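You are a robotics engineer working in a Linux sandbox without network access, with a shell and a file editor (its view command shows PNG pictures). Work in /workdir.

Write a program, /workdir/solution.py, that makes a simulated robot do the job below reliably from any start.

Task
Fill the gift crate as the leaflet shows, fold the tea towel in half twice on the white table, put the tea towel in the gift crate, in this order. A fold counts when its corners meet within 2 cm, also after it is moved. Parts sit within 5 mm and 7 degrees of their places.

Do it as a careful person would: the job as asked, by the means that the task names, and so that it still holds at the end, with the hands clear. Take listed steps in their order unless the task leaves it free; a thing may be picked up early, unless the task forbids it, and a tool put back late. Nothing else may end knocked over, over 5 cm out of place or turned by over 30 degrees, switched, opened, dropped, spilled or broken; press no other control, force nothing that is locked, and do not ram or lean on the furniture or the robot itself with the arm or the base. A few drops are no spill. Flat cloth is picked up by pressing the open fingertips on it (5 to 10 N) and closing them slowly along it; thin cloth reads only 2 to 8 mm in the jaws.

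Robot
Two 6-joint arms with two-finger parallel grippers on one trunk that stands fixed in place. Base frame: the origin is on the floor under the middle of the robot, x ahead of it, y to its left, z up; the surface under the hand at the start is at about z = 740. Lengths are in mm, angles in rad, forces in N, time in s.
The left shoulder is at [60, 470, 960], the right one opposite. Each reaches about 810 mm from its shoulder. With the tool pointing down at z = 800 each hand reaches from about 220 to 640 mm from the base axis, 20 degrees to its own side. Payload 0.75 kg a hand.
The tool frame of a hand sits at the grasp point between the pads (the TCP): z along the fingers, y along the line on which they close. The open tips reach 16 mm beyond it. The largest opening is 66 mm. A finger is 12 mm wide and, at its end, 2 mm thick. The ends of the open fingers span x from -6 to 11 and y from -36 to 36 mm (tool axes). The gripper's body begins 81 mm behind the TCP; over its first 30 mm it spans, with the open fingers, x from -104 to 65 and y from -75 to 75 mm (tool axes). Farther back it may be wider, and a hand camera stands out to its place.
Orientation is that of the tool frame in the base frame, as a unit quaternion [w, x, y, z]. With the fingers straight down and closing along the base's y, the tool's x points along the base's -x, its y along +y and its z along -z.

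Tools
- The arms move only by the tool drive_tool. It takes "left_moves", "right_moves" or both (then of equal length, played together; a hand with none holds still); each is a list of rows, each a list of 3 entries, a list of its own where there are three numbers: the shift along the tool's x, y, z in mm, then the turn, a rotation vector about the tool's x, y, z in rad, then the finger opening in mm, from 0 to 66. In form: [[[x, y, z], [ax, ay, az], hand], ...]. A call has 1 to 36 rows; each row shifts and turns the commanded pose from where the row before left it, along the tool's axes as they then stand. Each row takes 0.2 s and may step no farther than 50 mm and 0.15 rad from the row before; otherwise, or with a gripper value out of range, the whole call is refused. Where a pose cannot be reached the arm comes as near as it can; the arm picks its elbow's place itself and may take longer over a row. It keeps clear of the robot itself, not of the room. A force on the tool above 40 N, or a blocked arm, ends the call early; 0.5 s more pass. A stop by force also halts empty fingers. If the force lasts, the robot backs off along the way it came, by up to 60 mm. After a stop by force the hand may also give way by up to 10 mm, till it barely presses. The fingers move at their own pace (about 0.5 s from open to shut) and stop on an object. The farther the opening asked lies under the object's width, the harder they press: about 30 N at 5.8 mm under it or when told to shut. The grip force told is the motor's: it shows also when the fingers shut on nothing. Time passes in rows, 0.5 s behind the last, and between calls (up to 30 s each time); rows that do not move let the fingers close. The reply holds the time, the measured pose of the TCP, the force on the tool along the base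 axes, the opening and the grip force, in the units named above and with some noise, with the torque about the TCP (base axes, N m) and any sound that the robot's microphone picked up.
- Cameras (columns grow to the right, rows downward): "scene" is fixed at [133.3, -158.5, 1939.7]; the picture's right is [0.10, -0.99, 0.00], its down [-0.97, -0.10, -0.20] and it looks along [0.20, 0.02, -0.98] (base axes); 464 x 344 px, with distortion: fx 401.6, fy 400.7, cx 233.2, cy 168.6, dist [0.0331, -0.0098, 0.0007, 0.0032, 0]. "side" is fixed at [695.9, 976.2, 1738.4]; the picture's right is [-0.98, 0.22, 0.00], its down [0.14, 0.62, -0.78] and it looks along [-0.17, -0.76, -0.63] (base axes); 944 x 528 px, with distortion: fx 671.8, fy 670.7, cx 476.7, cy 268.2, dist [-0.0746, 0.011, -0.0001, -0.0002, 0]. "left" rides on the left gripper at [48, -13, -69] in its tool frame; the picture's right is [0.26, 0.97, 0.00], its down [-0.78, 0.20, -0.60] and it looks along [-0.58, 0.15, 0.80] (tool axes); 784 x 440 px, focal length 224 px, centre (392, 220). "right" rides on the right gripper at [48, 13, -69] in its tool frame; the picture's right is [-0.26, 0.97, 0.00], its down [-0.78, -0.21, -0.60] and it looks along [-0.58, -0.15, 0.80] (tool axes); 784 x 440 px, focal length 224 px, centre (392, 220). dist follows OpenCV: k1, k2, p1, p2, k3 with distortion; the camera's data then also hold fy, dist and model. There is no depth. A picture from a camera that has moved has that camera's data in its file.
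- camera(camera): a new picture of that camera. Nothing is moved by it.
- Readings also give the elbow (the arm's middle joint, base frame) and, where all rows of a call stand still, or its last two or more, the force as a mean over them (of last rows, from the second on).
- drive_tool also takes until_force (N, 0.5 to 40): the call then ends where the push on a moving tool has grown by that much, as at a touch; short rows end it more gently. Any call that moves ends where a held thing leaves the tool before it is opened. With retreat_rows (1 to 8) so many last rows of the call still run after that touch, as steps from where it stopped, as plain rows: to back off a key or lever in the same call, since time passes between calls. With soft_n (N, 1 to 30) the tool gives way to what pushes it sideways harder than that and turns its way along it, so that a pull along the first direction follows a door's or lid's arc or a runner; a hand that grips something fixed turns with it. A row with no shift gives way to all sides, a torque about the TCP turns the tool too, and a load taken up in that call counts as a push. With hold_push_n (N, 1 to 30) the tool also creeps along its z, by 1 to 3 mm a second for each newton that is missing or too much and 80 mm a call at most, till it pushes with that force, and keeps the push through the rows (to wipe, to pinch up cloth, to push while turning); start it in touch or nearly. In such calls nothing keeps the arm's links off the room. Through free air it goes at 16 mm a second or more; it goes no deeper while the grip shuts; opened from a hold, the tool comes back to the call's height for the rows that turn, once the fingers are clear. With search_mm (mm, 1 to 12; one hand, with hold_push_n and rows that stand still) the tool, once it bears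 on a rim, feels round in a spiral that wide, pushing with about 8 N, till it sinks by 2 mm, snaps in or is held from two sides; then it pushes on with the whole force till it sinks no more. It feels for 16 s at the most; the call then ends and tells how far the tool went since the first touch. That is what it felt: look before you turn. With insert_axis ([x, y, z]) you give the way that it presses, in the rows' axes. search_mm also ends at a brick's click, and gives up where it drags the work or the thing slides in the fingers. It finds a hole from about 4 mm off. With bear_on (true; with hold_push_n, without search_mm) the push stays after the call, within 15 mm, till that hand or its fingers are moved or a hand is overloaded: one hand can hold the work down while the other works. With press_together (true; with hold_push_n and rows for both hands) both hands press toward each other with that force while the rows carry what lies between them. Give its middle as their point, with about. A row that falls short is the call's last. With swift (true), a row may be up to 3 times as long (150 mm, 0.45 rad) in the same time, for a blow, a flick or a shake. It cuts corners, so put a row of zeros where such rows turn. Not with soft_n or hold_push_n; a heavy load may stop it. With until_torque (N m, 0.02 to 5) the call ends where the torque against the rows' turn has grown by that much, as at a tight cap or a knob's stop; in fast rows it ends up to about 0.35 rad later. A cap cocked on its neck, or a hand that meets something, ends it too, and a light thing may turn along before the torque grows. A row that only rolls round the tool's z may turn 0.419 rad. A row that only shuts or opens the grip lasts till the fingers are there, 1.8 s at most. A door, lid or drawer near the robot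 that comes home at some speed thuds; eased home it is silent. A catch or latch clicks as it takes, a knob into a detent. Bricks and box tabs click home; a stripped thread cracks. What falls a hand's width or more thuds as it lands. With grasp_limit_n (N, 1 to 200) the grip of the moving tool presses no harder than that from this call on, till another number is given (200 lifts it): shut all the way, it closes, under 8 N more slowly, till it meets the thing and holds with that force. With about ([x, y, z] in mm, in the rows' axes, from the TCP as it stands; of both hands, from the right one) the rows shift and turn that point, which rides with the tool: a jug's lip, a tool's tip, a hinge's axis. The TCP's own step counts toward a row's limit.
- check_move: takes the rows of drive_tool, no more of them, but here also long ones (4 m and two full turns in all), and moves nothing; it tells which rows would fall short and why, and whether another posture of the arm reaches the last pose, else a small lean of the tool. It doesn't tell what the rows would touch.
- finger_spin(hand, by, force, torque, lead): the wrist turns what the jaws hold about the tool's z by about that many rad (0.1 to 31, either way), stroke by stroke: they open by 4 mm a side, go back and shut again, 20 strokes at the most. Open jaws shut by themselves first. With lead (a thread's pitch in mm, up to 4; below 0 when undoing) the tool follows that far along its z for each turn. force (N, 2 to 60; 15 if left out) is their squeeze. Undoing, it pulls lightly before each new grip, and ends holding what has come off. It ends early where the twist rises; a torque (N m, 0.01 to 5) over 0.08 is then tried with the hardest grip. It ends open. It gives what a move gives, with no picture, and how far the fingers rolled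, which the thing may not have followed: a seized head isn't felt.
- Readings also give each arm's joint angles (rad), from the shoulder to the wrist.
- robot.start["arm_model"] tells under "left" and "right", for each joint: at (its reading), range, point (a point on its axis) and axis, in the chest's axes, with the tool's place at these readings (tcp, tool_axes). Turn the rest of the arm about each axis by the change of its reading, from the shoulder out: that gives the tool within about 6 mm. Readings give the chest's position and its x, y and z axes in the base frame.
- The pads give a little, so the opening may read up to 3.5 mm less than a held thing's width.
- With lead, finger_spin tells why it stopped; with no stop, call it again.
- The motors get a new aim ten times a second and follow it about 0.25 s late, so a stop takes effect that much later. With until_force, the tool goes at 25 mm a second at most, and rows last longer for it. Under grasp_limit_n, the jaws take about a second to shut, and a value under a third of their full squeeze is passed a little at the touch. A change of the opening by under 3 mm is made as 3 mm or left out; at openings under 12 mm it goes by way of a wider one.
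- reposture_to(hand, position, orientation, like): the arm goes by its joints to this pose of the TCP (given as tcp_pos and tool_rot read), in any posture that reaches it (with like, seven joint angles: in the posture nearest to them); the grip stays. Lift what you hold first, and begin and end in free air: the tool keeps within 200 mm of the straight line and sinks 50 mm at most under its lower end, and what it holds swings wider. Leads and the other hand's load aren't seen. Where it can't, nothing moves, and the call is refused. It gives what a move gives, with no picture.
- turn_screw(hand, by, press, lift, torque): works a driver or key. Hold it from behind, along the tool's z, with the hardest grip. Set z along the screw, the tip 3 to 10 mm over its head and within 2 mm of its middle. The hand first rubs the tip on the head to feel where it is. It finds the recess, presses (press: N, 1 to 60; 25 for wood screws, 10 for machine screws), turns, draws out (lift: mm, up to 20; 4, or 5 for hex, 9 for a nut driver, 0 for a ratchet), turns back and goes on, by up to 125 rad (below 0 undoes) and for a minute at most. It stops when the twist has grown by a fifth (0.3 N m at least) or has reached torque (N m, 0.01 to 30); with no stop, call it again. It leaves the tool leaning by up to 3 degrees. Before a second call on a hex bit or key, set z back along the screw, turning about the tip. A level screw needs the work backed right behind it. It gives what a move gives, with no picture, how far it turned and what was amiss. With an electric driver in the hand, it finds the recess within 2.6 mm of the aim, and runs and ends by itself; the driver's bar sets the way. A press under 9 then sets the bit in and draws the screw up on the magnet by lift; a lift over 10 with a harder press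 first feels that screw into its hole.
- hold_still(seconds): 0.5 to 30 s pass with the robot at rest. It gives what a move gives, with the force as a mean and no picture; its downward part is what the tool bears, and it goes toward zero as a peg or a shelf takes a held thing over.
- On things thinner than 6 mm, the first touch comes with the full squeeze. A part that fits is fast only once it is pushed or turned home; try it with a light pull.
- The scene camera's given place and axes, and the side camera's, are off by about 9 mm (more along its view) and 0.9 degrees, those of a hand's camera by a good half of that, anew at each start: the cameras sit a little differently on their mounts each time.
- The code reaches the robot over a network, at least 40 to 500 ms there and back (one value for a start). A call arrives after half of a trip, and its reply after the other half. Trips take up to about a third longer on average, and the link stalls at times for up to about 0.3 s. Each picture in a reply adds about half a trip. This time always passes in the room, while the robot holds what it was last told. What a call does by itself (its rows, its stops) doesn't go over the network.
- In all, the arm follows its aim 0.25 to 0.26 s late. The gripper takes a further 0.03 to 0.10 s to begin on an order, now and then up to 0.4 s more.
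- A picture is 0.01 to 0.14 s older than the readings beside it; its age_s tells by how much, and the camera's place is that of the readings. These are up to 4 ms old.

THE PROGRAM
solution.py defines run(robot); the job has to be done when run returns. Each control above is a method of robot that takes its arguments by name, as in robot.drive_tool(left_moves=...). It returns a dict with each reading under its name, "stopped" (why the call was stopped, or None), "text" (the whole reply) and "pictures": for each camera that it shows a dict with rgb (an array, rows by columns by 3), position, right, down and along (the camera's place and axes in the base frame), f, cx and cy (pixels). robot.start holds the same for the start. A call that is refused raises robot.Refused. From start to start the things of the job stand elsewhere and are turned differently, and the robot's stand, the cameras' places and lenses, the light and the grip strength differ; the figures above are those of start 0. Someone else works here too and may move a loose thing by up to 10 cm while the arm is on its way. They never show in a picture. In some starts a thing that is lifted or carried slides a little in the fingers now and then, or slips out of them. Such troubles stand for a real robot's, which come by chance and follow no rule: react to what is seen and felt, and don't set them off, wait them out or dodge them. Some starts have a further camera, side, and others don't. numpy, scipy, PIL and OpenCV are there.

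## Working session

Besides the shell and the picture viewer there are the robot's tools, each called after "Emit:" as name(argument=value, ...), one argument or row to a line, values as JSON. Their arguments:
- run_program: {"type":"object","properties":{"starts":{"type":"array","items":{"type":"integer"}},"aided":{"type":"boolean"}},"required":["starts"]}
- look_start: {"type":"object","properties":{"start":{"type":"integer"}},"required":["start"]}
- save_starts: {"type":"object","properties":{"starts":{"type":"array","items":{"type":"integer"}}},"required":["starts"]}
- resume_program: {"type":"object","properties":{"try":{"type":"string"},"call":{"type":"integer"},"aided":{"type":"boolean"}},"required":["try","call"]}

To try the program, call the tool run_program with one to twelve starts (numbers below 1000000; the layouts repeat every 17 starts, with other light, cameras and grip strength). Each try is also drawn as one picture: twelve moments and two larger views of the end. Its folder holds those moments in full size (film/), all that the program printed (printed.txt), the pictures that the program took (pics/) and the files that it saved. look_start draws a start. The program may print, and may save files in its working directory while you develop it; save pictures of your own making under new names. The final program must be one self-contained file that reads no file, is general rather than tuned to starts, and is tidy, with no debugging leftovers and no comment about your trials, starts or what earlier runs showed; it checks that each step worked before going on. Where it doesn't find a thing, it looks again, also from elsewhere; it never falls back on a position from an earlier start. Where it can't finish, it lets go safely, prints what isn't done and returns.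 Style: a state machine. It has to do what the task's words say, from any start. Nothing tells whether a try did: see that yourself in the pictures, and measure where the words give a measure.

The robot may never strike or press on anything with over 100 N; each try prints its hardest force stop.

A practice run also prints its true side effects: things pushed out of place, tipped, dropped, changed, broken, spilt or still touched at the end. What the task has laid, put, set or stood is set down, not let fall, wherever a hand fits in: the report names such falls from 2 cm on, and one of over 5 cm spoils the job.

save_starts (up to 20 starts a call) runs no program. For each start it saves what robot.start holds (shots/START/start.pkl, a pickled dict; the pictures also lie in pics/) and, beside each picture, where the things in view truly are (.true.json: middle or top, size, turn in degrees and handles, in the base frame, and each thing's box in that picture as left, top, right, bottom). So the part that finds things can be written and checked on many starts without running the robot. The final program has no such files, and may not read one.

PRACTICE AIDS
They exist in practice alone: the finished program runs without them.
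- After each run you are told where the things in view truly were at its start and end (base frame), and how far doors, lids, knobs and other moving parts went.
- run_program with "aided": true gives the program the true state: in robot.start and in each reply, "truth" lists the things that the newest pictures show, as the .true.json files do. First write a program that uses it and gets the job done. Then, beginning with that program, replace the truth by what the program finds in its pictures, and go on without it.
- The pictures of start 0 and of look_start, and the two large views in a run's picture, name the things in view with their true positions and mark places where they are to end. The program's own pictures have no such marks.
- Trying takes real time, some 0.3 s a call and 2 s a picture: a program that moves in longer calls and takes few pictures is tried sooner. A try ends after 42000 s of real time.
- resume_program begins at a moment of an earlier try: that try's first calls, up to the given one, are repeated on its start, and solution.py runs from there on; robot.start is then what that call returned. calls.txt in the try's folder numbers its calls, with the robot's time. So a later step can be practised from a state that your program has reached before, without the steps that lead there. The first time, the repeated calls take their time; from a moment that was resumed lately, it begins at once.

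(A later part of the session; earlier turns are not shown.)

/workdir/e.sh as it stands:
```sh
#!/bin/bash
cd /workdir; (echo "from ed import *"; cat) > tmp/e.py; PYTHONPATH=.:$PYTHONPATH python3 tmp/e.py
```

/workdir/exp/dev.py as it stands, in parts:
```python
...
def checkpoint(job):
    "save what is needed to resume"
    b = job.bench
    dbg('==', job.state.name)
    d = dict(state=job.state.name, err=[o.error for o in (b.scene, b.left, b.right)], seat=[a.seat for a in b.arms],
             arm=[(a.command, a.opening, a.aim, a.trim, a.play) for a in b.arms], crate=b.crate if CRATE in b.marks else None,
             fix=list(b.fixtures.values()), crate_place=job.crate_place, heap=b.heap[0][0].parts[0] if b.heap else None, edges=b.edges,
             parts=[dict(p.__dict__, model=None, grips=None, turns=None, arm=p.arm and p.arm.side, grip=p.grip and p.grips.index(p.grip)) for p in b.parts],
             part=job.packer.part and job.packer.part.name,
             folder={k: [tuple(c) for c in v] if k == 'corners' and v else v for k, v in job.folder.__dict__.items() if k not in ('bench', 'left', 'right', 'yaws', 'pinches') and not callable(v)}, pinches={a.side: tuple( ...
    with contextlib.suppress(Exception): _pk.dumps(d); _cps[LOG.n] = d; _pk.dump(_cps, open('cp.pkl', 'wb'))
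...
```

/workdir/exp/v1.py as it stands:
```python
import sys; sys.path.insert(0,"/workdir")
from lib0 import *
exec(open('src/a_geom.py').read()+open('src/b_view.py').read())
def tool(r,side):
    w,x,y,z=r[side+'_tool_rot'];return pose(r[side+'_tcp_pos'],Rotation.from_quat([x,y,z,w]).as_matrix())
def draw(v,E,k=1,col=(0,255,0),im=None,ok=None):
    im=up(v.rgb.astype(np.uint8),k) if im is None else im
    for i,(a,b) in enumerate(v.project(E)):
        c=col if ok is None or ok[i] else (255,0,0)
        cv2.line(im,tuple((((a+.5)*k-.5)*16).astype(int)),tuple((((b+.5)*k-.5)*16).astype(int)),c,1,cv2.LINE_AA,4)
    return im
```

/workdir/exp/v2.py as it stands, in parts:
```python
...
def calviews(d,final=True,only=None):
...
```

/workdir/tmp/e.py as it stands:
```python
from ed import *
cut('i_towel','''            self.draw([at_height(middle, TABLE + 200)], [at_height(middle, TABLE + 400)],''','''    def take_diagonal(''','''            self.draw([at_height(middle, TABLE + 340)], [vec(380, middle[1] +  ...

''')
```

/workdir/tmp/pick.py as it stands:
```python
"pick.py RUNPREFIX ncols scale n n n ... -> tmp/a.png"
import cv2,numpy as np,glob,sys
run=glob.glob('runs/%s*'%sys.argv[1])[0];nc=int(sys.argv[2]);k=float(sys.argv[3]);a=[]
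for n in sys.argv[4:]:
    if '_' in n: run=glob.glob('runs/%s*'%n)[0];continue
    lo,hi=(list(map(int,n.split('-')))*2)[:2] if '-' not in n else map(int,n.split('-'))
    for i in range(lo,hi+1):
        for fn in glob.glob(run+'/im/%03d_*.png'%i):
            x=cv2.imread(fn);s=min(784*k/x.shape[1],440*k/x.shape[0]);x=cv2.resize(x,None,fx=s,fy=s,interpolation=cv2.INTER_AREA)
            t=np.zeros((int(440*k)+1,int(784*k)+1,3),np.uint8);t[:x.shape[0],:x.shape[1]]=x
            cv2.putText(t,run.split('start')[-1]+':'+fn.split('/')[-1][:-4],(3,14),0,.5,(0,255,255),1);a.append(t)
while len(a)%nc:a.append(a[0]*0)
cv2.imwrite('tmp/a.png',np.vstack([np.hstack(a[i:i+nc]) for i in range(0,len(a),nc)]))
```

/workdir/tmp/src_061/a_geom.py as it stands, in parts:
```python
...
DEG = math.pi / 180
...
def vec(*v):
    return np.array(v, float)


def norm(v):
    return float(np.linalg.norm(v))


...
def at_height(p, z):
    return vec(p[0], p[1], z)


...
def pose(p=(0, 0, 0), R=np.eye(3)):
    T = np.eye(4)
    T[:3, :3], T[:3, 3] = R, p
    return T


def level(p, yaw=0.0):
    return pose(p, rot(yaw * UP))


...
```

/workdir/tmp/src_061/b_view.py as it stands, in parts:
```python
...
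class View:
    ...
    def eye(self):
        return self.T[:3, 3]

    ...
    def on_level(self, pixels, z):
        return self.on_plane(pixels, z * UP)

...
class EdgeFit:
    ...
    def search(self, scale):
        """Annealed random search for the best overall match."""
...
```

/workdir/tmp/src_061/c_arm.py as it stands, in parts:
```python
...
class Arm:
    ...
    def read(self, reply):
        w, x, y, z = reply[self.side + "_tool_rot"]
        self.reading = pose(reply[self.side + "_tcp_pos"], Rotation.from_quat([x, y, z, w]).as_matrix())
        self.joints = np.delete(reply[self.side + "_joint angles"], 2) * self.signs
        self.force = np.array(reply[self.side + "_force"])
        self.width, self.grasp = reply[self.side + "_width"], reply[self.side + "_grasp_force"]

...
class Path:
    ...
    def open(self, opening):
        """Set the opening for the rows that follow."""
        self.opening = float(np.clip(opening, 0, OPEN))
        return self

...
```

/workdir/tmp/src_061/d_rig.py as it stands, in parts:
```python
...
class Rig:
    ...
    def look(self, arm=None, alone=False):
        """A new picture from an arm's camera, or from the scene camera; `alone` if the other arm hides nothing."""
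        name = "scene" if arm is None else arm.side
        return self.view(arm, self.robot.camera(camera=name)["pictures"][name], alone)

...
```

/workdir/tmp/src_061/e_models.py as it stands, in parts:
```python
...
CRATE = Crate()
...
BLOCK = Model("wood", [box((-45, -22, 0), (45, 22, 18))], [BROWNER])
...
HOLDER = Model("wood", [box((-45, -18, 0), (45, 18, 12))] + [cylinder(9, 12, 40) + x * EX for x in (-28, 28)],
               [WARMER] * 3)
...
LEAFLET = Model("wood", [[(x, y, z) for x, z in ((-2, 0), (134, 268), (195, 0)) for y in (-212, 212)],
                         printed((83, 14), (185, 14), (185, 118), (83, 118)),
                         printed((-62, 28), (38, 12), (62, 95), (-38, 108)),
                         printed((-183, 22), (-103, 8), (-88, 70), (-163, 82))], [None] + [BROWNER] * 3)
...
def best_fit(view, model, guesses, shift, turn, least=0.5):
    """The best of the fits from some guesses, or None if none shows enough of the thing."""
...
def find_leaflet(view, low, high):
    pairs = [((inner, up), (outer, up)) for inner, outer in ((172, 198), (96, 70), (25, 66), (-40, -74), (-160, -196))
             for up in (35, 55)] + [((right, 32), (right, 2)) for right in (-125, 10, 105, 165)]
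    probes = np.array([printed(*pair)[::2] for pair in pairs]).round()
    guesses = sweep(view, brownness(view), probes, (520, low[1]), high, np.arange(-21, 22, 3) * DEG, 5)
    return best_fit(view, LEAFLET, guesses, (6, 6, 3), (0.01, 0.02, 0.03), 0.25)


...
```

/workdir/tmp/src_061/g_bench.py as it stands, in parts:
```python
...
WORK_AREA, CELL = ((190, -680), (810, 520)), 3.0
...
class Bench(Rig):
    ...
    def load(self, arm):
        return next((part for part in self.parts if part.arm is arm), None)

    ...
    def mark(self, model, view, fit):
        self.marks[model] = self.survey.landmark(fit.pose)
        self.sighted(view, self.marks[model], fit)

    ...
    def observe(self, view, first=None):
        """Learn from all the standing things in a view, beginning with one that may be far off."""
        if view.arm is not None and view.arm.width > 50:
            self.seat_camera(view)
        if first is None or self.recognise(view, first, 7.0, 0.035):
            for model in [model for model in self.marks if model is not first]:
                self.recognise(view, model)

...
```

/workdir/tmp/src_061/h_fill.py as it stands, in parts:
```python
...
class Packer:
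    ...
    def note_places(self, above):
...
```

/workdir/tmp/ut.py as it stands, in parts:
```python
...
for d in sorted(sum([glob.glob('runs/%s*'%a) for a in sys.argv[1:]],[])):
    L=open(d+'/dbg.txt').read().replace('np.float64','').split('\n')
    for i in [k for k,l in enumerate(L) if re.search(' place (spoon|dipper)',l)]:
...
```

View /workdir/tmp/a.png

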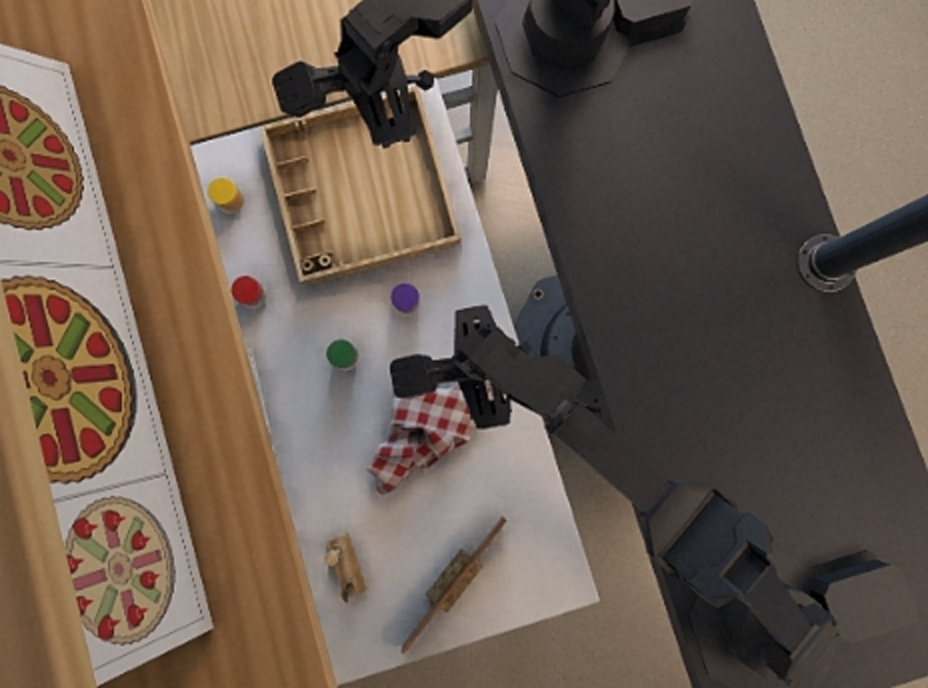

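```bash
cd /workdir && sed -n '/^def sweep/,/^def rectangle/p;/^def best_fit/,/^def find_crate/p' src/e_models.py; ls shots | wc -l; cat > tmp/lf.py <<'E'
exec(open('exp/v2.py').read())
def dbg(*a): pass
LF=pickle.load(open('tmp/leaf.pkl','rb'));LF[1]=dict(centre=(779,146,873),yaw=-90);LF[10]=dict(centre=(737,65,873),yaw=-87)
print({k:(v['centre'][:2],v['yaw']) for k,v in LF.items()})
for d in sorted(sum([glob.glob('runs/%s*'%a) for a in sys.argv[1:]],[])):
    run=d.split('/')[1];s=int(run.split('start')[1])%17
    try: v=calviews(run,final=False,only=[4])[4]
    except Exception as e: continue
    f=find_leaflet(v,*WORK_AREA);t=LF[s];T=level(at_height(t['centre'],740),(t['yaw']+90)*DEG)@pose((-96,0,0))
    print(run[1:3]+run[-3:],s,v.eye.round(),None if f is None else '%.2f n%d %s'%(f.merit,f.count,(f.pose[:2,3]-T[:2,3]).round()),end=' | ')
E
timeout 500 python tmp/lf.py 061 060 054 051 050
```

```text
def sweep(view, image, probes, low, high, yaws, count, cell=4.0):
    """Level poses in an area at which the image is higher at each probe's first point than at its second."""
    border = math.ceil(np.hypot(probes[..., 0], probes[..., 1]).max() / cell) + 1
    layers = {z: view.read(image, floor_plan(vec(*low) - border * cell, vec(*high) + border * cell, cell, TABLE + z))
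              for z in np.unique(probes[..., 2])}

    def around(point):
        i, j = np.round(point[:2] / cell).astype(int)
        return layers[point[2]][border + i:i - border, border + j:j - border]
    scores = np.array([sum(np.fmax(np.minimum(around(a) - around(b), 1), 0)
                           for a, b in np.dstack([apply(level((0, 0, 0), yaw), probes)[..., :2], probes[..., 2]]))
                       for yaw in yaws])
    peaks = np.argwhere((scores == ndimage.maximum_filter(scores, 9)) & (scores > 0.2 * len(probes)))
    found = []
    for k, i, j in peaks[np.argsort(-scores[tuple(peaks.T)])][:300]:
        T = level((low[0] + i * cell, low[1] + j * cell, TABLE), yaws[k])
        if len(found) < count and all(norm(gap(T, other) * (1, 1, 1, 60, 60, 60)) > 20 for other in found):
            found.append(T)
    return found


def rectangle(lo, hi, z):
def best_fit(view, model, guesses, shift, turn, least=0.5):
    """The best of the fits from some guesses, or None if none shows enough of the thing."""
    best = None
    for guess in guesses:
        fit = model.fit(view, guess, shift, turn)
        worth = fit.merit * min(1, 2 * fit.used.mean())
        if worth > least:
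            best, least = fit, worth
    return best


def brownness(view):
    return (view.shades @ vec(2.2, -0.5, -3.2)) * (1 - view.likeness("red"))


def find_crate(view, low, high):
20
{0: ([739.0, -25.0], -90.0), 5: ([739.0, 75.0], -90.0), 7: ([709.0, -4.0], -90.0), 8: ([734.0, 36.0], -90.0), 9: ([724.0, 132.0], -92.0), 12: ([707.0, 86.0], -92.0), 15: ([739.0, 69.0], -92.0), 16: ([725.0, -51.0], -88.0), 2: ([770.0, 111.0], -90.0), 3: ([768.0, 121.0], -90.0), 13: ([739.0, 75.0], -90.0), 14: ([786.0, 64.0], -93.0), 4: ([722.0, 34.0], -96.0), 11: ([783.0, 142.0], -90.0), 6: ([786.0, 121.0], -90.0), 1: ((779, 146), -90), 10: ((737, 65), -87)}
50136 0 [ 133.   54. 1923.] 0.83 n40 [-10. -21.] | 50137 1 [ 323.  147. 1986.] 0.83 n40 [-3. -0.] | 50138 2 [  35. -315. 2258.] 0.84 n40 [-2. 21.] | 50139 3 [ 231.   -6. 2299.] 0.85 n43 [ 11. -23.] | 50140 4 [ 286.  141. 1983.] 0.78 n41 [17. -3.] | 50141 5 [ 151.   52. 1967.] 0.75 n40 [-2. 14.] | 50142 6 [ 168.  172. 2037.] 0.81 n40 [  4. -15.] | 50143 7 [ 284.   48. 1981.] 0.84 n40 [20. 16.] | 50144 8 [ 257.  217. 1950.] 0.82 n40 [12. 11.] | 50145 9 [ -47. -294. 2226.] 0.84 n41 [ 3. -0.] | 50146 10 [ 116.  -52. 1932.] 0.81 n43 [-33.  -8.] | 50147 11 [ 121.  367. 2004.] 0.77 n40 [11. -8.] | 51150 14 [ 202.  111. 1955.] 0.84 n40 [-3. -8.] | 51151 15 [ -22.  207. 1997.] 0.82 n41 [ 0. -1.] | 51152 16 [ 263. -167. 1983.] 0.75 n52 [-5. 28.] | 51153 0 [  89.  212. 1992.] 0.86 n40 [ 7. 29.] | 51154 1 [ 187.  169. 1957.] 0.83 n40 [4. 2.] | 51155 2 [  -5. -313. 2245.] 0.85 n40 [ 6. -3.] | 51156 3 [ 159. -236. 1937.] 0.84 n44 [ 21. -21.] | 51157 4 [   8. -121. 1913.] 0.76 n52 [  3. -17.] | 51158 5 [ 116.  202. 1939.] 0.79 n40 [18.  3.] | 51159 6 [  45.  -67. 1997.] 0.83 n45 [14.  3.] | 51160 7 [ 297. -154. 1982.] 0.80 n52 [  5. -11.] | 51161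 8 [ 218. -142. 1963.] 0.82 n51 [ 19. -14.] | 54170 0 [ 121.  234. 1996.] 0.87 n40 [12. -4.] | 54171 1 [ 398.   92. 1996.] 0.27 n45 [-164. -326.] | 54172 2 [ 148. -292. 1924.] 0.79 n43 [4. 7.] | 54173 3 [ 226.    3. 2298.] 0.81 n43 [ 5. 40.] | 54174 4 [ 247.  123. 1980.] 0.88 n40 [ -0. -22.] | 54175 5 [ -11. -329. 2246.] 0.80 n40 [13. 10.] | 54177 7 [ 355.  -36. 1995.] 0.56 n52 [18. 12.] | 54178 8 [ -48.   59. 2259.] 0.76 n42 [25. -0.] | 54181 11 [  82.  145. 2020.] 0.81 n40 [ 15. -11.] | 54182 12 [ 172.  244. 2308.] 0.80 n42 [-34.  -6.] | 54185 15 [  97.  270. 2031.] 0.84 n40 [-6. -6.] | 54186 16 [ -26.  136. 2000.] 0.81 n39 [-2. -8.] | 60187 0 [ 237.   20. 2049.] 0.84 n40 [15.  6.] | 60189 2 [ 291. -120. 1984.] 0.84 n51 [-7. -5.] | 60191 4 [ 282.  213. 1971.] 0.84 n40 [-7. -3.] | 60193 6 [ 212.  225. 1942.] 0.81 n36 [ 6. -9.] | 60194 7 [ 314.   14. 1988.] 0.82 n40 [  8. -19.] | 60196 9 [ 283. -184. 1960.] 0.74 n40 [13. 13.] | 60197 10 [ 160.  -86. 1943.] 0.81 n47 [11. -1.] | 60199 12 [ 264.  151. 1979.] 0.81 n40 [-6. -2.] | 60200 13 [  96.  -67. 1950.] 0.76 n40 [ 20. -19.] | 60201 14 [ 144. -107. 1950.] 0.80 n51 [-9. -6.] | 60202 15 [ -10.  150. 2278.] 0.82 n42 [-6.  1.] | 60220 16 [ 233.  -32. 1985.] 0.79 n33 [15. -3.] | 61377 3 [ 174.   56. 1993.] 0.86 n40 [-3.  6.] | 61378 4 [  98.  -23. 1952.] 0.82 n42 [13.  3.] | 61379 5 [  88.   74. 2038.] 0.76 n40 [-12. -13.] | 61380 6 [ 263.   -9. 2062.] 0.87 n36 [ 9. 14.] | 61382 8 [   6.  -44. 2278.] 0.83 n42 [-28.  15.] | 61383 9 [ 291. -308. 1935.] 0.85 n40 [  6. -15.] | 61385 11 [ -51.  431. 2309.] 0.82 n40 [ 21. -10.] | 61386 12 [ 346.  123. 1991.] 0.42 n43 [  3. -19.] | 61387 13 [  34.   83. 2016.] 0.82 n34 [ 1. -3.] | 61388 14 [ 407.   75. 1991.] 0.28 n44 [-167. -302.] | 61389 15 [ -24. -228. 2262.] 0.71 n40 [33. 33.] |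 61390 16 [ -13.  -34. 2003.] 0.78 n40 [10.  3.] | 
```

```bash
cd /workdir && ./e.sh <<'E'
sub('e_models','''(520, low[1]), high, np.arange(-21, 22, 3) * DEG, 5)
    return best_fit(view, LEAFLET, guesses, (6, 6, 3), (0.01, 0.02, 0.03), 0.25)''','''(540, low[1]), high, np.arange(-21, 22, 3) * DEG, 5)
    return best_fit(view, LEAFLET, guesses, (6, 6, 3), (0.01, 0.02, 0.03))''')
sub('h_fill','''FULL_HOLDER: find_holder, LEAFLET: find_leaflet}''','''FULL_HOLDER: find_holder}''')
sub('h_fill','''bench.search(find)))
        self.note_places(above)''','''bench.search(find)))
        leaflet = find_leaflet(above, *WORK_AREA)
        if leaflet is not None:
            bench.mark(LEAFLET, above, leaflet)
        self.note_places(above)''')
sub('h_fill','''            bench.observe(bench.look(self.left), CRATE)
        self.note_places(above)''','''            bench.observe(bench.look(self.left), CRATE)
        if leaflet is None:  # the shelf may hide it from above
            with contextlib.suppress(Trouble):
                bench.mark(LEAFLET, *bench.search(find_leaflet))
        self.note_places(above)''')
sub('h_fill','''        bench.fixtures.update({HOLDER: holder, LEAFLET: bench.marks[LEAFLET].pose, BLOCK: block})
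''','''        bench.fixtures.update({HOLDER: holder, BLOCK: block})
        if LEAFLET in bench.marks:
            bench.fixtures[LEAFLET] = bench.marks[LEAFLET].pose
''')
sub('h_fill',"bench.marks[LEAFLET].pose[:2, 3], heap","bench.fixtures.get(LEAFLET, pose())[:2, 3], heap")
E
sed -i 's/b.fixtures = dict(zip((HOLDER, LEAFLET, BLOCK), d\[.fix.\] + \[d\[.parts.\]\[-1\]\[.pose.\]\]))/b.fixtures = dict(zip((HOLDER, LEAFLET, BLOCK), d["fix"]))/; s/fix=list(b.fixtures.values())/fix=[b.fixtures[m] for m in (HOLDER, LEAFLET, BLOCK) if m in b.fixtures]/' exp/dev.py; grep -c 'd\["fix"\]' exp/dev.py
cat > tmp/lf2.py <<'E'
exec(open('exp/v2.py').read())
def dbg(*a): pass
run='061_start388';V=calviews(run,final=False,only=list(range(170,260)))
T=level((786,64,740),-3*DEG)@pose((-96,0,0))
for n,v in V.items():
    if v.focal[0]>300: continue
    spot=v.on_level([[392,220+60]],740)[0];c=v.eye+(740-v.eye[2])/v.T[2,2]*v.T[:3,2]
    S=min([vec(x,y,740) for x in (620,380) for y in (330,110,-110,-330,-550)],key=lambda s:norm((s-v.eye)[:2]-(s[:2]-(60,470*np.sign(s[1])))*.3))
    f=find_leaflet(v,(390,v.eye[1]-260),(850,v.eye[1]+260))
    print(n,v.eye.round(),None if f is None else '%.2f u%.2f n%d %s'%(f.merit,f.used.mean(),f.count,(f.pose[:2,3]-T[:2,3]).round()))
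E
timeout 300 python tmp/lf2.py | head -30
```

```text
1
171 [ 484. -279. 1008.] None
176 [399. 137. 958.] None
178 [333.  68. 958.] 0.66 u0.69 n61 [5. 0.]
181 [ 460. -351. 1076.] None
184 [ 437. -213. 1050.] None
187 [427. 135. 958.] None
189 [372.  61. 960.] 0.65 u0.68 n62 [9. 1.]
192 [ 227. -383. 1076.] None
195 [ 262. -224. 1076.] None
198 [425. 138. 962.] None
200 [372.  69. 961.] 0.63 u0.73 n66 [8. 1.]
203 [ 460. -516. 1078.] None
206 [ 435.  214. 1043.] 0.64 u0.83 n73 [ 4. -0.]
209 [466. 167. 957.] 0.59 u0.64 n70 [1. 2.]
211 [413.  91. 954.] 0.51 u0.68 n69 [4. 0.]
214 [ 225. -501. 1076.] None
217 [ 262.  228. 1070.] 0.83 u0.58 n38 [18. -6.]
220 [357. 153. 963.] None
222 [289.  86. 959.] 0.70 u0.70 n55 [ 9. -0.]
225 [ 464.  365. 1071.] None
228 [464. 217. 961.] 0.72 u0.72 n76 [1. 1.]
230 [418. 136. 958.] 0.54 u0.63 n61 [ 8. -2.]
233 [ 223.  386. 1072.] None
234 [ 222.  386. 1072.] None
235 [ 238. -667. 1051.] None
244 [ 478. -278. 1009.] None
249 [394. 133. 958.] None
251 [333.  67. 958.] 0.66 u0.69 n61 [4. 0.]
254 [ 458. -355. 1076.] None
257 [ 437. -214. 1048.] None
```

```bash
cd /workdir && for s in 378:318:332 379:318:345 385:352:372 390:335:372; do IFS=: read r a b <<< $s; echo "-- $r"; awk -v a=$a -v b=$b '{n=substr($1,2)+0} n>=a && n<=b' runs/061_start$r/dbg.txt | sed 's/np.float64//g' | grep -v "  off\|  rec \|  crate " | cut -c1-330 | grep -A12 -m1 "INSPECT_PART" | head -12; done
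```

```text
-- 378
[319 468s] == INSPECT_PART
[323 474s] verify divider right 7 0.66 [ 0.6  0.2 -0.  -0.  -0.2 -0.3] true [0.2 0.  0.  0.  0. ]
[323 474s] verify divider right 11 0.67 [-1.2  4.3  1.2 -0.1 -0.5 -1.1] true [0.2 0.  0.  0.  0. ]
[323 474s] == NEXT_PART
[323 474s] == INSPECT_PART
[327 479s] verify red jar right 10 0.63 [ 4.2  3.  -3.6 -0.1  0.1 -0. ] true [-0.6 -2.4 -0.5 49.   0. ]
[327 479s] verify red jar right 7 0.94 [ -0.6  -0.4 -10.5  -0.1  -0.    0. ] true [-0.6 -2.4 -0.5 49.   0. ]
[329 482s] verify red jar right 10 0.65 [ 4.2  3.  -3.5 -0.1  0.1 -0. ] true [-0.6 -2.4 -0.5 49.   0. ]
[329 482s] verify red jar right 7 0.94 [ -0.6  -0.3 -10.3  -0.1  -0.    0. ] true [-0.6 -2.4 -0.5 49.   0. ]
[329 482s] verify red jar right 18 0.63 [ -0.3  -1.  -10.9  -0.1   0.    0. ] true [-0.6 -2.4 -0.5 49.   0. ]
[330 484s] STOP right hand out of reach, approached as far as the arm can: row 6 (row 6: the arm would meet the robot's body; short by 5.0 mm and 0.087 rad)
[331 484s] verify red jar right 7 0.96 [-4.1  3.2 -3.8 -0.1 -0.1  0. ] true [-0.6 -2.4 -0.5 49.   0. ]
-- 379
[320 466s] == INSPECT_PART
[324 472s] verify yellow jar right 23 0.87 [-2.2  2.3  0.5 -0.2 -0.2 -0. ] true [-2.6  2.4 -0.5 38.   0. ]
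[324 472s] verify yellow jar right 6 0.77 [-2.9  2.4  0.8 -0.3 -0.3  0. ] true [-2.6  2.4 -0.5 38.   0. ]
[324 472s] == NEXT_PART
[324 472s] == INSPECT_PART
[328 478s] verify green jar right 21 0.96 [ 3.2 -2.5 -3.3 -0.   0.2 -0. ] true [  5.1  -4.2  -0.5 -83.    0. ]
[328 478s] verify green jar right 5 0.98 [ 4.4 -5.7  0.7 -0.   0.1 -0. ] true [  5.1  -4.2  -0.5 -83.    0. ]
[330 480s] verify green jar right 21 0.94 [ 3.2 -2.5 -3.3 -0.   0.2 -0. ] true [  5.1  -4.2  -0.5 -83.    0. ]
[330 480s] verify green jar right 5 0.98 [ 4.4 -5.7  0.7 -0.   0.1 -0. ] true [  5.1  -4.2  -0.5 -83.    0. ]
[330 480s] verify green jar right 17 0.81 [ 4.9 -5.2  0.8 -0.   0.2  0. ] true [  5.1  -4.2  -0.5 -83.    0. ]
[331 483s] STOP right hand out of reach, approached as far as the arm can: row 6 (row 6: the arm would meet the robot's body; short by 5.0 mm and 0.105 rad)
[333 484s] verify green jar right 6 0.85 [ 3.2 -6.  -0.6  0.2  0.1 -0. ] true [  5.1  -4.2  -0.5 -83.    0. ]
-- 385
[358 415s] == INSPECT_PART
[358 415s]   route right [42, 2]
[362 420s] verify divider right 11 0.52 [ 5.5  1.1  1.2 -0.   0.2  0.5] true [0.4 0.1 0.  0.  0. ]
[362 420s] verify divider right 19 0.47 [ 3.8  1.3  1.8 -0.2 -0.2  0.4] true [0.4 0.1 0.  0.  0. ]
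[362 420s] == NEXT_PART
[362 420s] == INSPECT_PART
[366 426s] verify red jar right 10 0.55 [ 7.7  5.8 -6.5 -0.2  0.2 -0. ] true [  6.4   1.3   5.5 -70.   39. ]
[366 426s] verify red jar right 5 0.26 [ 7.1  5.8 -7.4 -0.2  0.2  0. ] true [  6.4   1.3   5.5 -70.   39. ]
[368 427s] verify red jar right 10 0.55 [ 7.8  5.7 -6.5 -0.2  0.2 -0. ] true [  6.4   1.3   5.5 -70.   39. ]
[368 427s] verify red jar right 5 0.25 [ 7.2  5.7 -7.4 -0.2  0.2  0. ] true [  6.4   1.3   5.5 -70.   39. ]
[368 427s] verify red jar right 14 0.39 [ 3.6  2.5 -9.5 -0.2  0.2  0. ] true [  6.4   1.3   5.5 -70.   39. ]
[369 429s] STOP right hand out of reach, approached as far as the arm can: row 6 (row 6: the arm would meet the robot's body; short by 5.0 mm and 0.105 rad)
-- 390
[336 404s] == INSPECT_PART
[340 409s] verify purple jar right 25 0.85 [-1.2  2.3  0.5 -0.2 -0.1  0. ] true [-2.2  2.  -0.5 14.   0. ]
[340 409s] verify purple jar right 22 0.93 [-1.6  2.   1.1 -0.4 -0.2  0. ] true [-2.2  2.  -0.5 14.   0. ]
[340 409s] == NEXT_PART
[340 409s] == INSPECT_PART
[344 414s] verify yellow jar right 21 0.72 [-1.  -1.1 -1.9 -0.1 -0.1 -0. ] true [-1.7  1.1 -0.5 35.   0. ]
[344 414s] verify yellow jar right 21 0.88 [-3.2 -2.9  0.7 -0.4 -0.1 -0. ] true [-1.7  1.1 -0.5 35.   0. ]
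[346 416s] verify yellow jar right 22 0.79 [-1.4  2.7 -0.5 -0.3 -0.1 -0. ] true [-1.7  1.1 -0.5 35.   0. ]
[346 416s] verify yellow jar right 22 0.92 [-2.7  1.7  0.9 -0.5 -0.1  0. ] true [-1.7  1.1 -0.5 35.   0. ]
[346 416s] verify yellow jar right 34 0.83 [-1.7  1.3  1.5 -0.5 -0.   0. ] true [-1.7  1.1 -0.5 35.   0. ]
[346 416s] == NEXT_PART
[346 416s] == INSPECT_PART
```

```bash
cd /workdir && cat tmp/lv.py | head -30; sed -n '/^class Model/,/^def sweep/p' src/e_models.py; sed -n '/^class EdgeFit/,$p' src/b_view.py
```

```text
exec(open('exp/v2.py').read())
ims=[]
for a in sys.argv[1:]:
    run,n,name=a.split(':');run=glob.glob('runs/'+run.replace('_','_start'))[0].split('/')[1];V=calviews(run,final=False,only=[int(n)]);v=V[int(n)]
    t=v.truth['gift crate'];C=tpose(t);p=apply(C,at_height(Crate.SOCKETS[name],60));u=v.project(p).round().astype(int)
    im=bright(v.rgb);im[(cv2.morphologyEx(v.hidden,cv2.MORPH_GRADIENT,np.ones((2,2)))>0)]=(0,255,0)
    im=cv2.getRectSubPix(im,(130,130),tuple(map(float,u)));im=cv2.resize(im[::-1,::-1],None,fx=2.4,fy=2.4,interpolation=cv2.INTER_CUBIC)
    cv2.putText(im,'%s %d'%(a,norm(p-v.eye)),(3,13),0,.45,(255,255,0),1);ims.append(im)
save('tmp/a.png',grid(ims,4))
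class Model(Solid):
    """A thing that is known by its outline. Its frame lies in the middle of its foot.

    `tones` tells for each part how it stands out from what is behind it (None: only when it lies).
    """

    def __init__(self, colour, parts, tones, members=None):
        super().__init__(*parts)
        self.colour, self.tones, self.members = colour, tones, members or [self]
        self.shown = [i for i, tone in enumerate(tones) if tone is not None]
        self.middle = self.high * UP / 2
        # On its side, with its top to the right, in a level frame under its middle.
        self.lying = pose(self.high[1] * UP, rot(math.pi / 2 * EX)) @ pose(-self.high[2] / 2 * UP)

    def alike(self, A, B):
        """Whether two poses put the thing in about the same place, with its top the same way."""
        return norm(apply(A, self.middle) - apply(B, self.middle)) < 20 and A[:3, 2] @ B[:3, 2] > 0.9

    def outline(self, view, T):
        """Edges that should show with the thing at T, and their tones."""
        edges, tones, shown = [], [], self.shown if T[2, 2] > 0.7 else range(len(self.parts))
        length = max(3.5, 7 * norm(T[:3, 3] - view.eye) / view.focal[0])
        for i in shown:
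            rim = np.concatenate([pieces(a, b, length) for a, b in self.silhouette(i, apply(inv(T), view.eye))])
            rest = view.cover([apply(T, self.parts[j]) for j in shown if j != i])
            edges.append(rim[sample(rest, view.project(apply(T, rim.mean(1)))) == 0])
            tones += [self.tones[i] if i in self.shown else ANY] * len(edges[-1])
        return np.concatenate(edges), np.reshape(tones, (-1, 3))

    def fit(self, view, guess, shift, turn, pivot=None):
        return self.refit(view, Belief(guess, shift, turn, pivot))

    def refit(self, view, belief, crate=None):
        """Fit the pose in all six ways. The result can serve as the belief for a further view.

        At the `crate`, its walls hide some edges, and what lies behind the others may be light or dark.
        """
        edges, tones = self.outline(view, belief.pose)
        if crate is not None:
            seen = ~behind_boxes(apply(inv(crate), view.eye), apply(inv(crate) @ belief.pose, edges.mean(1)), CRATE.boxes)
            edges, tones = edges[seen], tones[seen] if self.colour in LID_TONES else ANY
        pivot, root = belief.pivot, belief.root
        inside = inv(pivot) @ belief.pose
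        fit = EdgeFit(view, lambda u: apply(pivot @ twist(root @ u) @ inside, edges), tones, np.ones(6))
        fit.root = np.linalg.cholesky(root @ np.linalg.inv(np.eye(6) + fit.info / 6) @ root.T + np.diag(DRIFT ** 2))
        fit.x, fit.info = root @ fit.x, np.linalg.inv(root).T @ fit.info @ np.linalg.inv(root)
        fit.pose, fit.pivot, fit.size = pivot @ twist(fit.x) @ inside, pivot, (self.high - self.low).max()
        fit.model = self
        fit.merit = fit.score * min(1, 0.3 + self.filled(view, fit.pose)) if fit.share else 0.0
        return fit

    def filled(self, view, T):
        """How much of the thing's place in the picture has its colour."""
        if self.colour is None:
            return 1.0
        plain = [apply(T, part) for part, tone in zip(self.parts, self.tones) if tone is None and T[2, 2] < 0.7]
        inside = view.cover([apply(T, self.parts[i]) for i in self.shown]) > view.hidden | view.cover(plain)
        return float(view.likeness(self.colour, inside).sum() / (inside.sum() + 3))


def sweep(view, image, probes, low, high, yaws, count, cell=4.0):
class EdgeFit:
    """Finds the parameters that lay a model's edges onto those in a picture.

    `edges(x)` gives the edges (n, 2, 3) for parameters x, and `spread` is how far x may
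    lie from zero. The result is `x`, its information matrix `info`, and the `share` of
    the `count` edges in sight that lie on an edge of the picture.
    """

    def __init__(self, view, edges, tones, spread, contrast=0.03):
        self.view, self.edges, self.contrast = view, edges, contrast
        self.spread = np.asarray(spread, float)
        self.x = np.zeros(len(spread))
        self.tones = np.broadcast_to(tones, (len(edges(self.x)), 3))
        self.info = np.zeros((len(spread),) * 2)
        self.share, self.count, self.score = 0.0, 0, 0.0
        self.random = np.random.default_rng(0)
        for scale in (1.0, 0.3):
            if not self.measure(scale):
                return
            self.search(scale)
        for _ in range(2):
            if not self.measure(0.0):
                return
            self.refine()

    def measure(self, scale):
        """Edge strength across each edge in sight, and how the edge moves with x."""
        view, edges = self.view, self.edges(self.x)
        ends = view.project(edges)
        along = ends[:, 1] - ends[:, 0]
        use = view.shows(edges).all(1) & view.shows(edges.mean(1)) & (np.hypot(*along.T) > 0.7)
        self.used, self.count = use, int(use.sum())
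        if self.count < 5:
            self.share = 0.0
            return False
        ends, along = ends[use], along[use]
        left = unit(along[:, ::-1] * (1, -1))
        moved = [view.project(self.edges(self.x + d)[use]).mean(1) for d in np.diag(self.spread * 1e-3)]
        self.slope = ((np.array(moved) - ends.mean(1)) * left).sum(-1).T / 1e-3
        self.reach = int(np.clip(3 * scale * np.linalg.norm(self.slope, axis=1).max(), 0, 70)) + 7
        spots = ends[:, :1] + np.linspace(0.1, 0.9, 7)[:, None] * along[:, None]
        offsets = np.arange(-self.reach, self.reach + 0.1, 0.5)
        spots = spots[:, :, None] + offsets[:, None] * left[:, None, None]
        colours = sample(view.rgb, spots).mean(1)
        covered = ndimage.maximum_filter1d(sample(view.hidden, spots, outside=255).max(1), 7) > 0
        level = ndimage.uniform_filter1d(colours.mean(-1), 41, mode="nearest") + 20
        change = 2 * ndimage.gaussian_filter1d(colours, 1.5, axis=1, order=1) / level[..., None]
        tones = self.tones[use]
        signed = np.einsum("ikc,ic->ik", change, tones)
        either = np.hypot(change @ LIGHTER, change @ WARMER)
        self.strength = np.where(tones.any(1)[:, None], np.maximum(signed, 0), either) * ~covered
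        self.covered = covered
        return True

    def search(self, scale):
        """Annealed random search for the best overall match."""
        merit = self.strength ** 2 / (self.strength ** 2 + (2 * self.contrast) ** 2)
        merit = (merit - 0.7 * ndimage.uniform_filter1d(merit, 25, mode="nearest")) * ~self.covered
        here = self.x / self.spread
        stiffness = self.slope.T @ self.slope / self.count
        rows = np.arange(self.count) * merit.shape[1]
        tries = self.random.normal(size=(4000, len(here))) * scale * 1.2
        tries[0] = 0
        for blur in (4.0, 2.5, 1.6, 1.0, 0.6):
            blur = min(blur, self.reach / 8)
            field = ndimage.gaussian_filter1d(ndimage.maximum_filter1d(merit, 2 * int(blur) + 1), 1.5 * blur)
            jitter = np.linalg.cholesky(np.linalg.inv(stiffness / (0.5 * blur) ** 2 + np.eye(len(here)) * 9))
            for _ in range(2):
                index = np.clip(2 * (tries @ self.slope.T + self.reach) + 0.5, 0, merit.shape[1] - 1)
                score = field.ravel()[index.astype(int) + rows].mean(1) - 0.003 * ((here + tries) ** 2).sum(1)
                best = tries[np.argsort(-score)[:100]]
                offspring = np.repeat(best, 10, 0)
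                tries = np.vstack([best, offspring + self.random.normal(size=offspring.shape) @ jitter.T])
        self.x = (here + best[0]) * self.spread

    def refine(self):
        """Robust least squares on the nearest strong edge."""
        s, rows = self.strength, np.arange(self.count)
        offsets = np.arange(s.shape[1]) / 2 - self.reach
        peaks = (s >= np.roll(s, 1, 1)) & (s > np.roll(s, -1, 1))
        k = np.clip((s * peaks * np.exp(-offsets ** 2 / 8)).argmax(1), 1, s.shape[1] - 2)
        before, top, after = s[rows, k - 1], s[rows, k], s[rows, k + 1]
        found = offsets[k] + np.clip(0.25 * (after - before) / (2 * top - before - after + 1e-9), -0.3, 0.3)
        trust = top ** 2 / (top ** 2 + self.contrast ** 2)
        # Blur lets a thing seem to swell or shrink, which is one more unknown.
        slope, here = np.c_[self.slope, np.full(self.count, 0.3)], np.r_[self.x / self.spread, 0]
        step = np.zeros(len(here))
        for width in (2.0, 1.2, 0.8, 0.6):
            weight = trust / (1 + ((found - slope @ step) / width) ** 2) ** 2 / 0.5 ** 2
            info = (slope.T * weight) @ slope
            step = np.linalg.solve(info + np.eye(len(here)), slope.T @ (weight * found) - here)
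        self.x = (here + step)[:-1] * self.spread
        info = info - np.outer(info[-1], info[-1]) / (info[-1, -1] + 1)
        self.info = info[:-1, :-1] / np.outer(self.spread, self.spread)
        self.miss = found - slope @ step
        self.matched = (abs(self.miss) < 1.0) & (top > 0.6 * self.contrast)
        self.share = float(self.matched.mean())
        self.score = float((trust * np.exp(-self.miss ** 2)).mean())
```

```bash
cd /workdir && python tmp/pick.py 061_start378 2 0.8 4 324-331 2>&1 | tail -3
```

```text
(no output)
```

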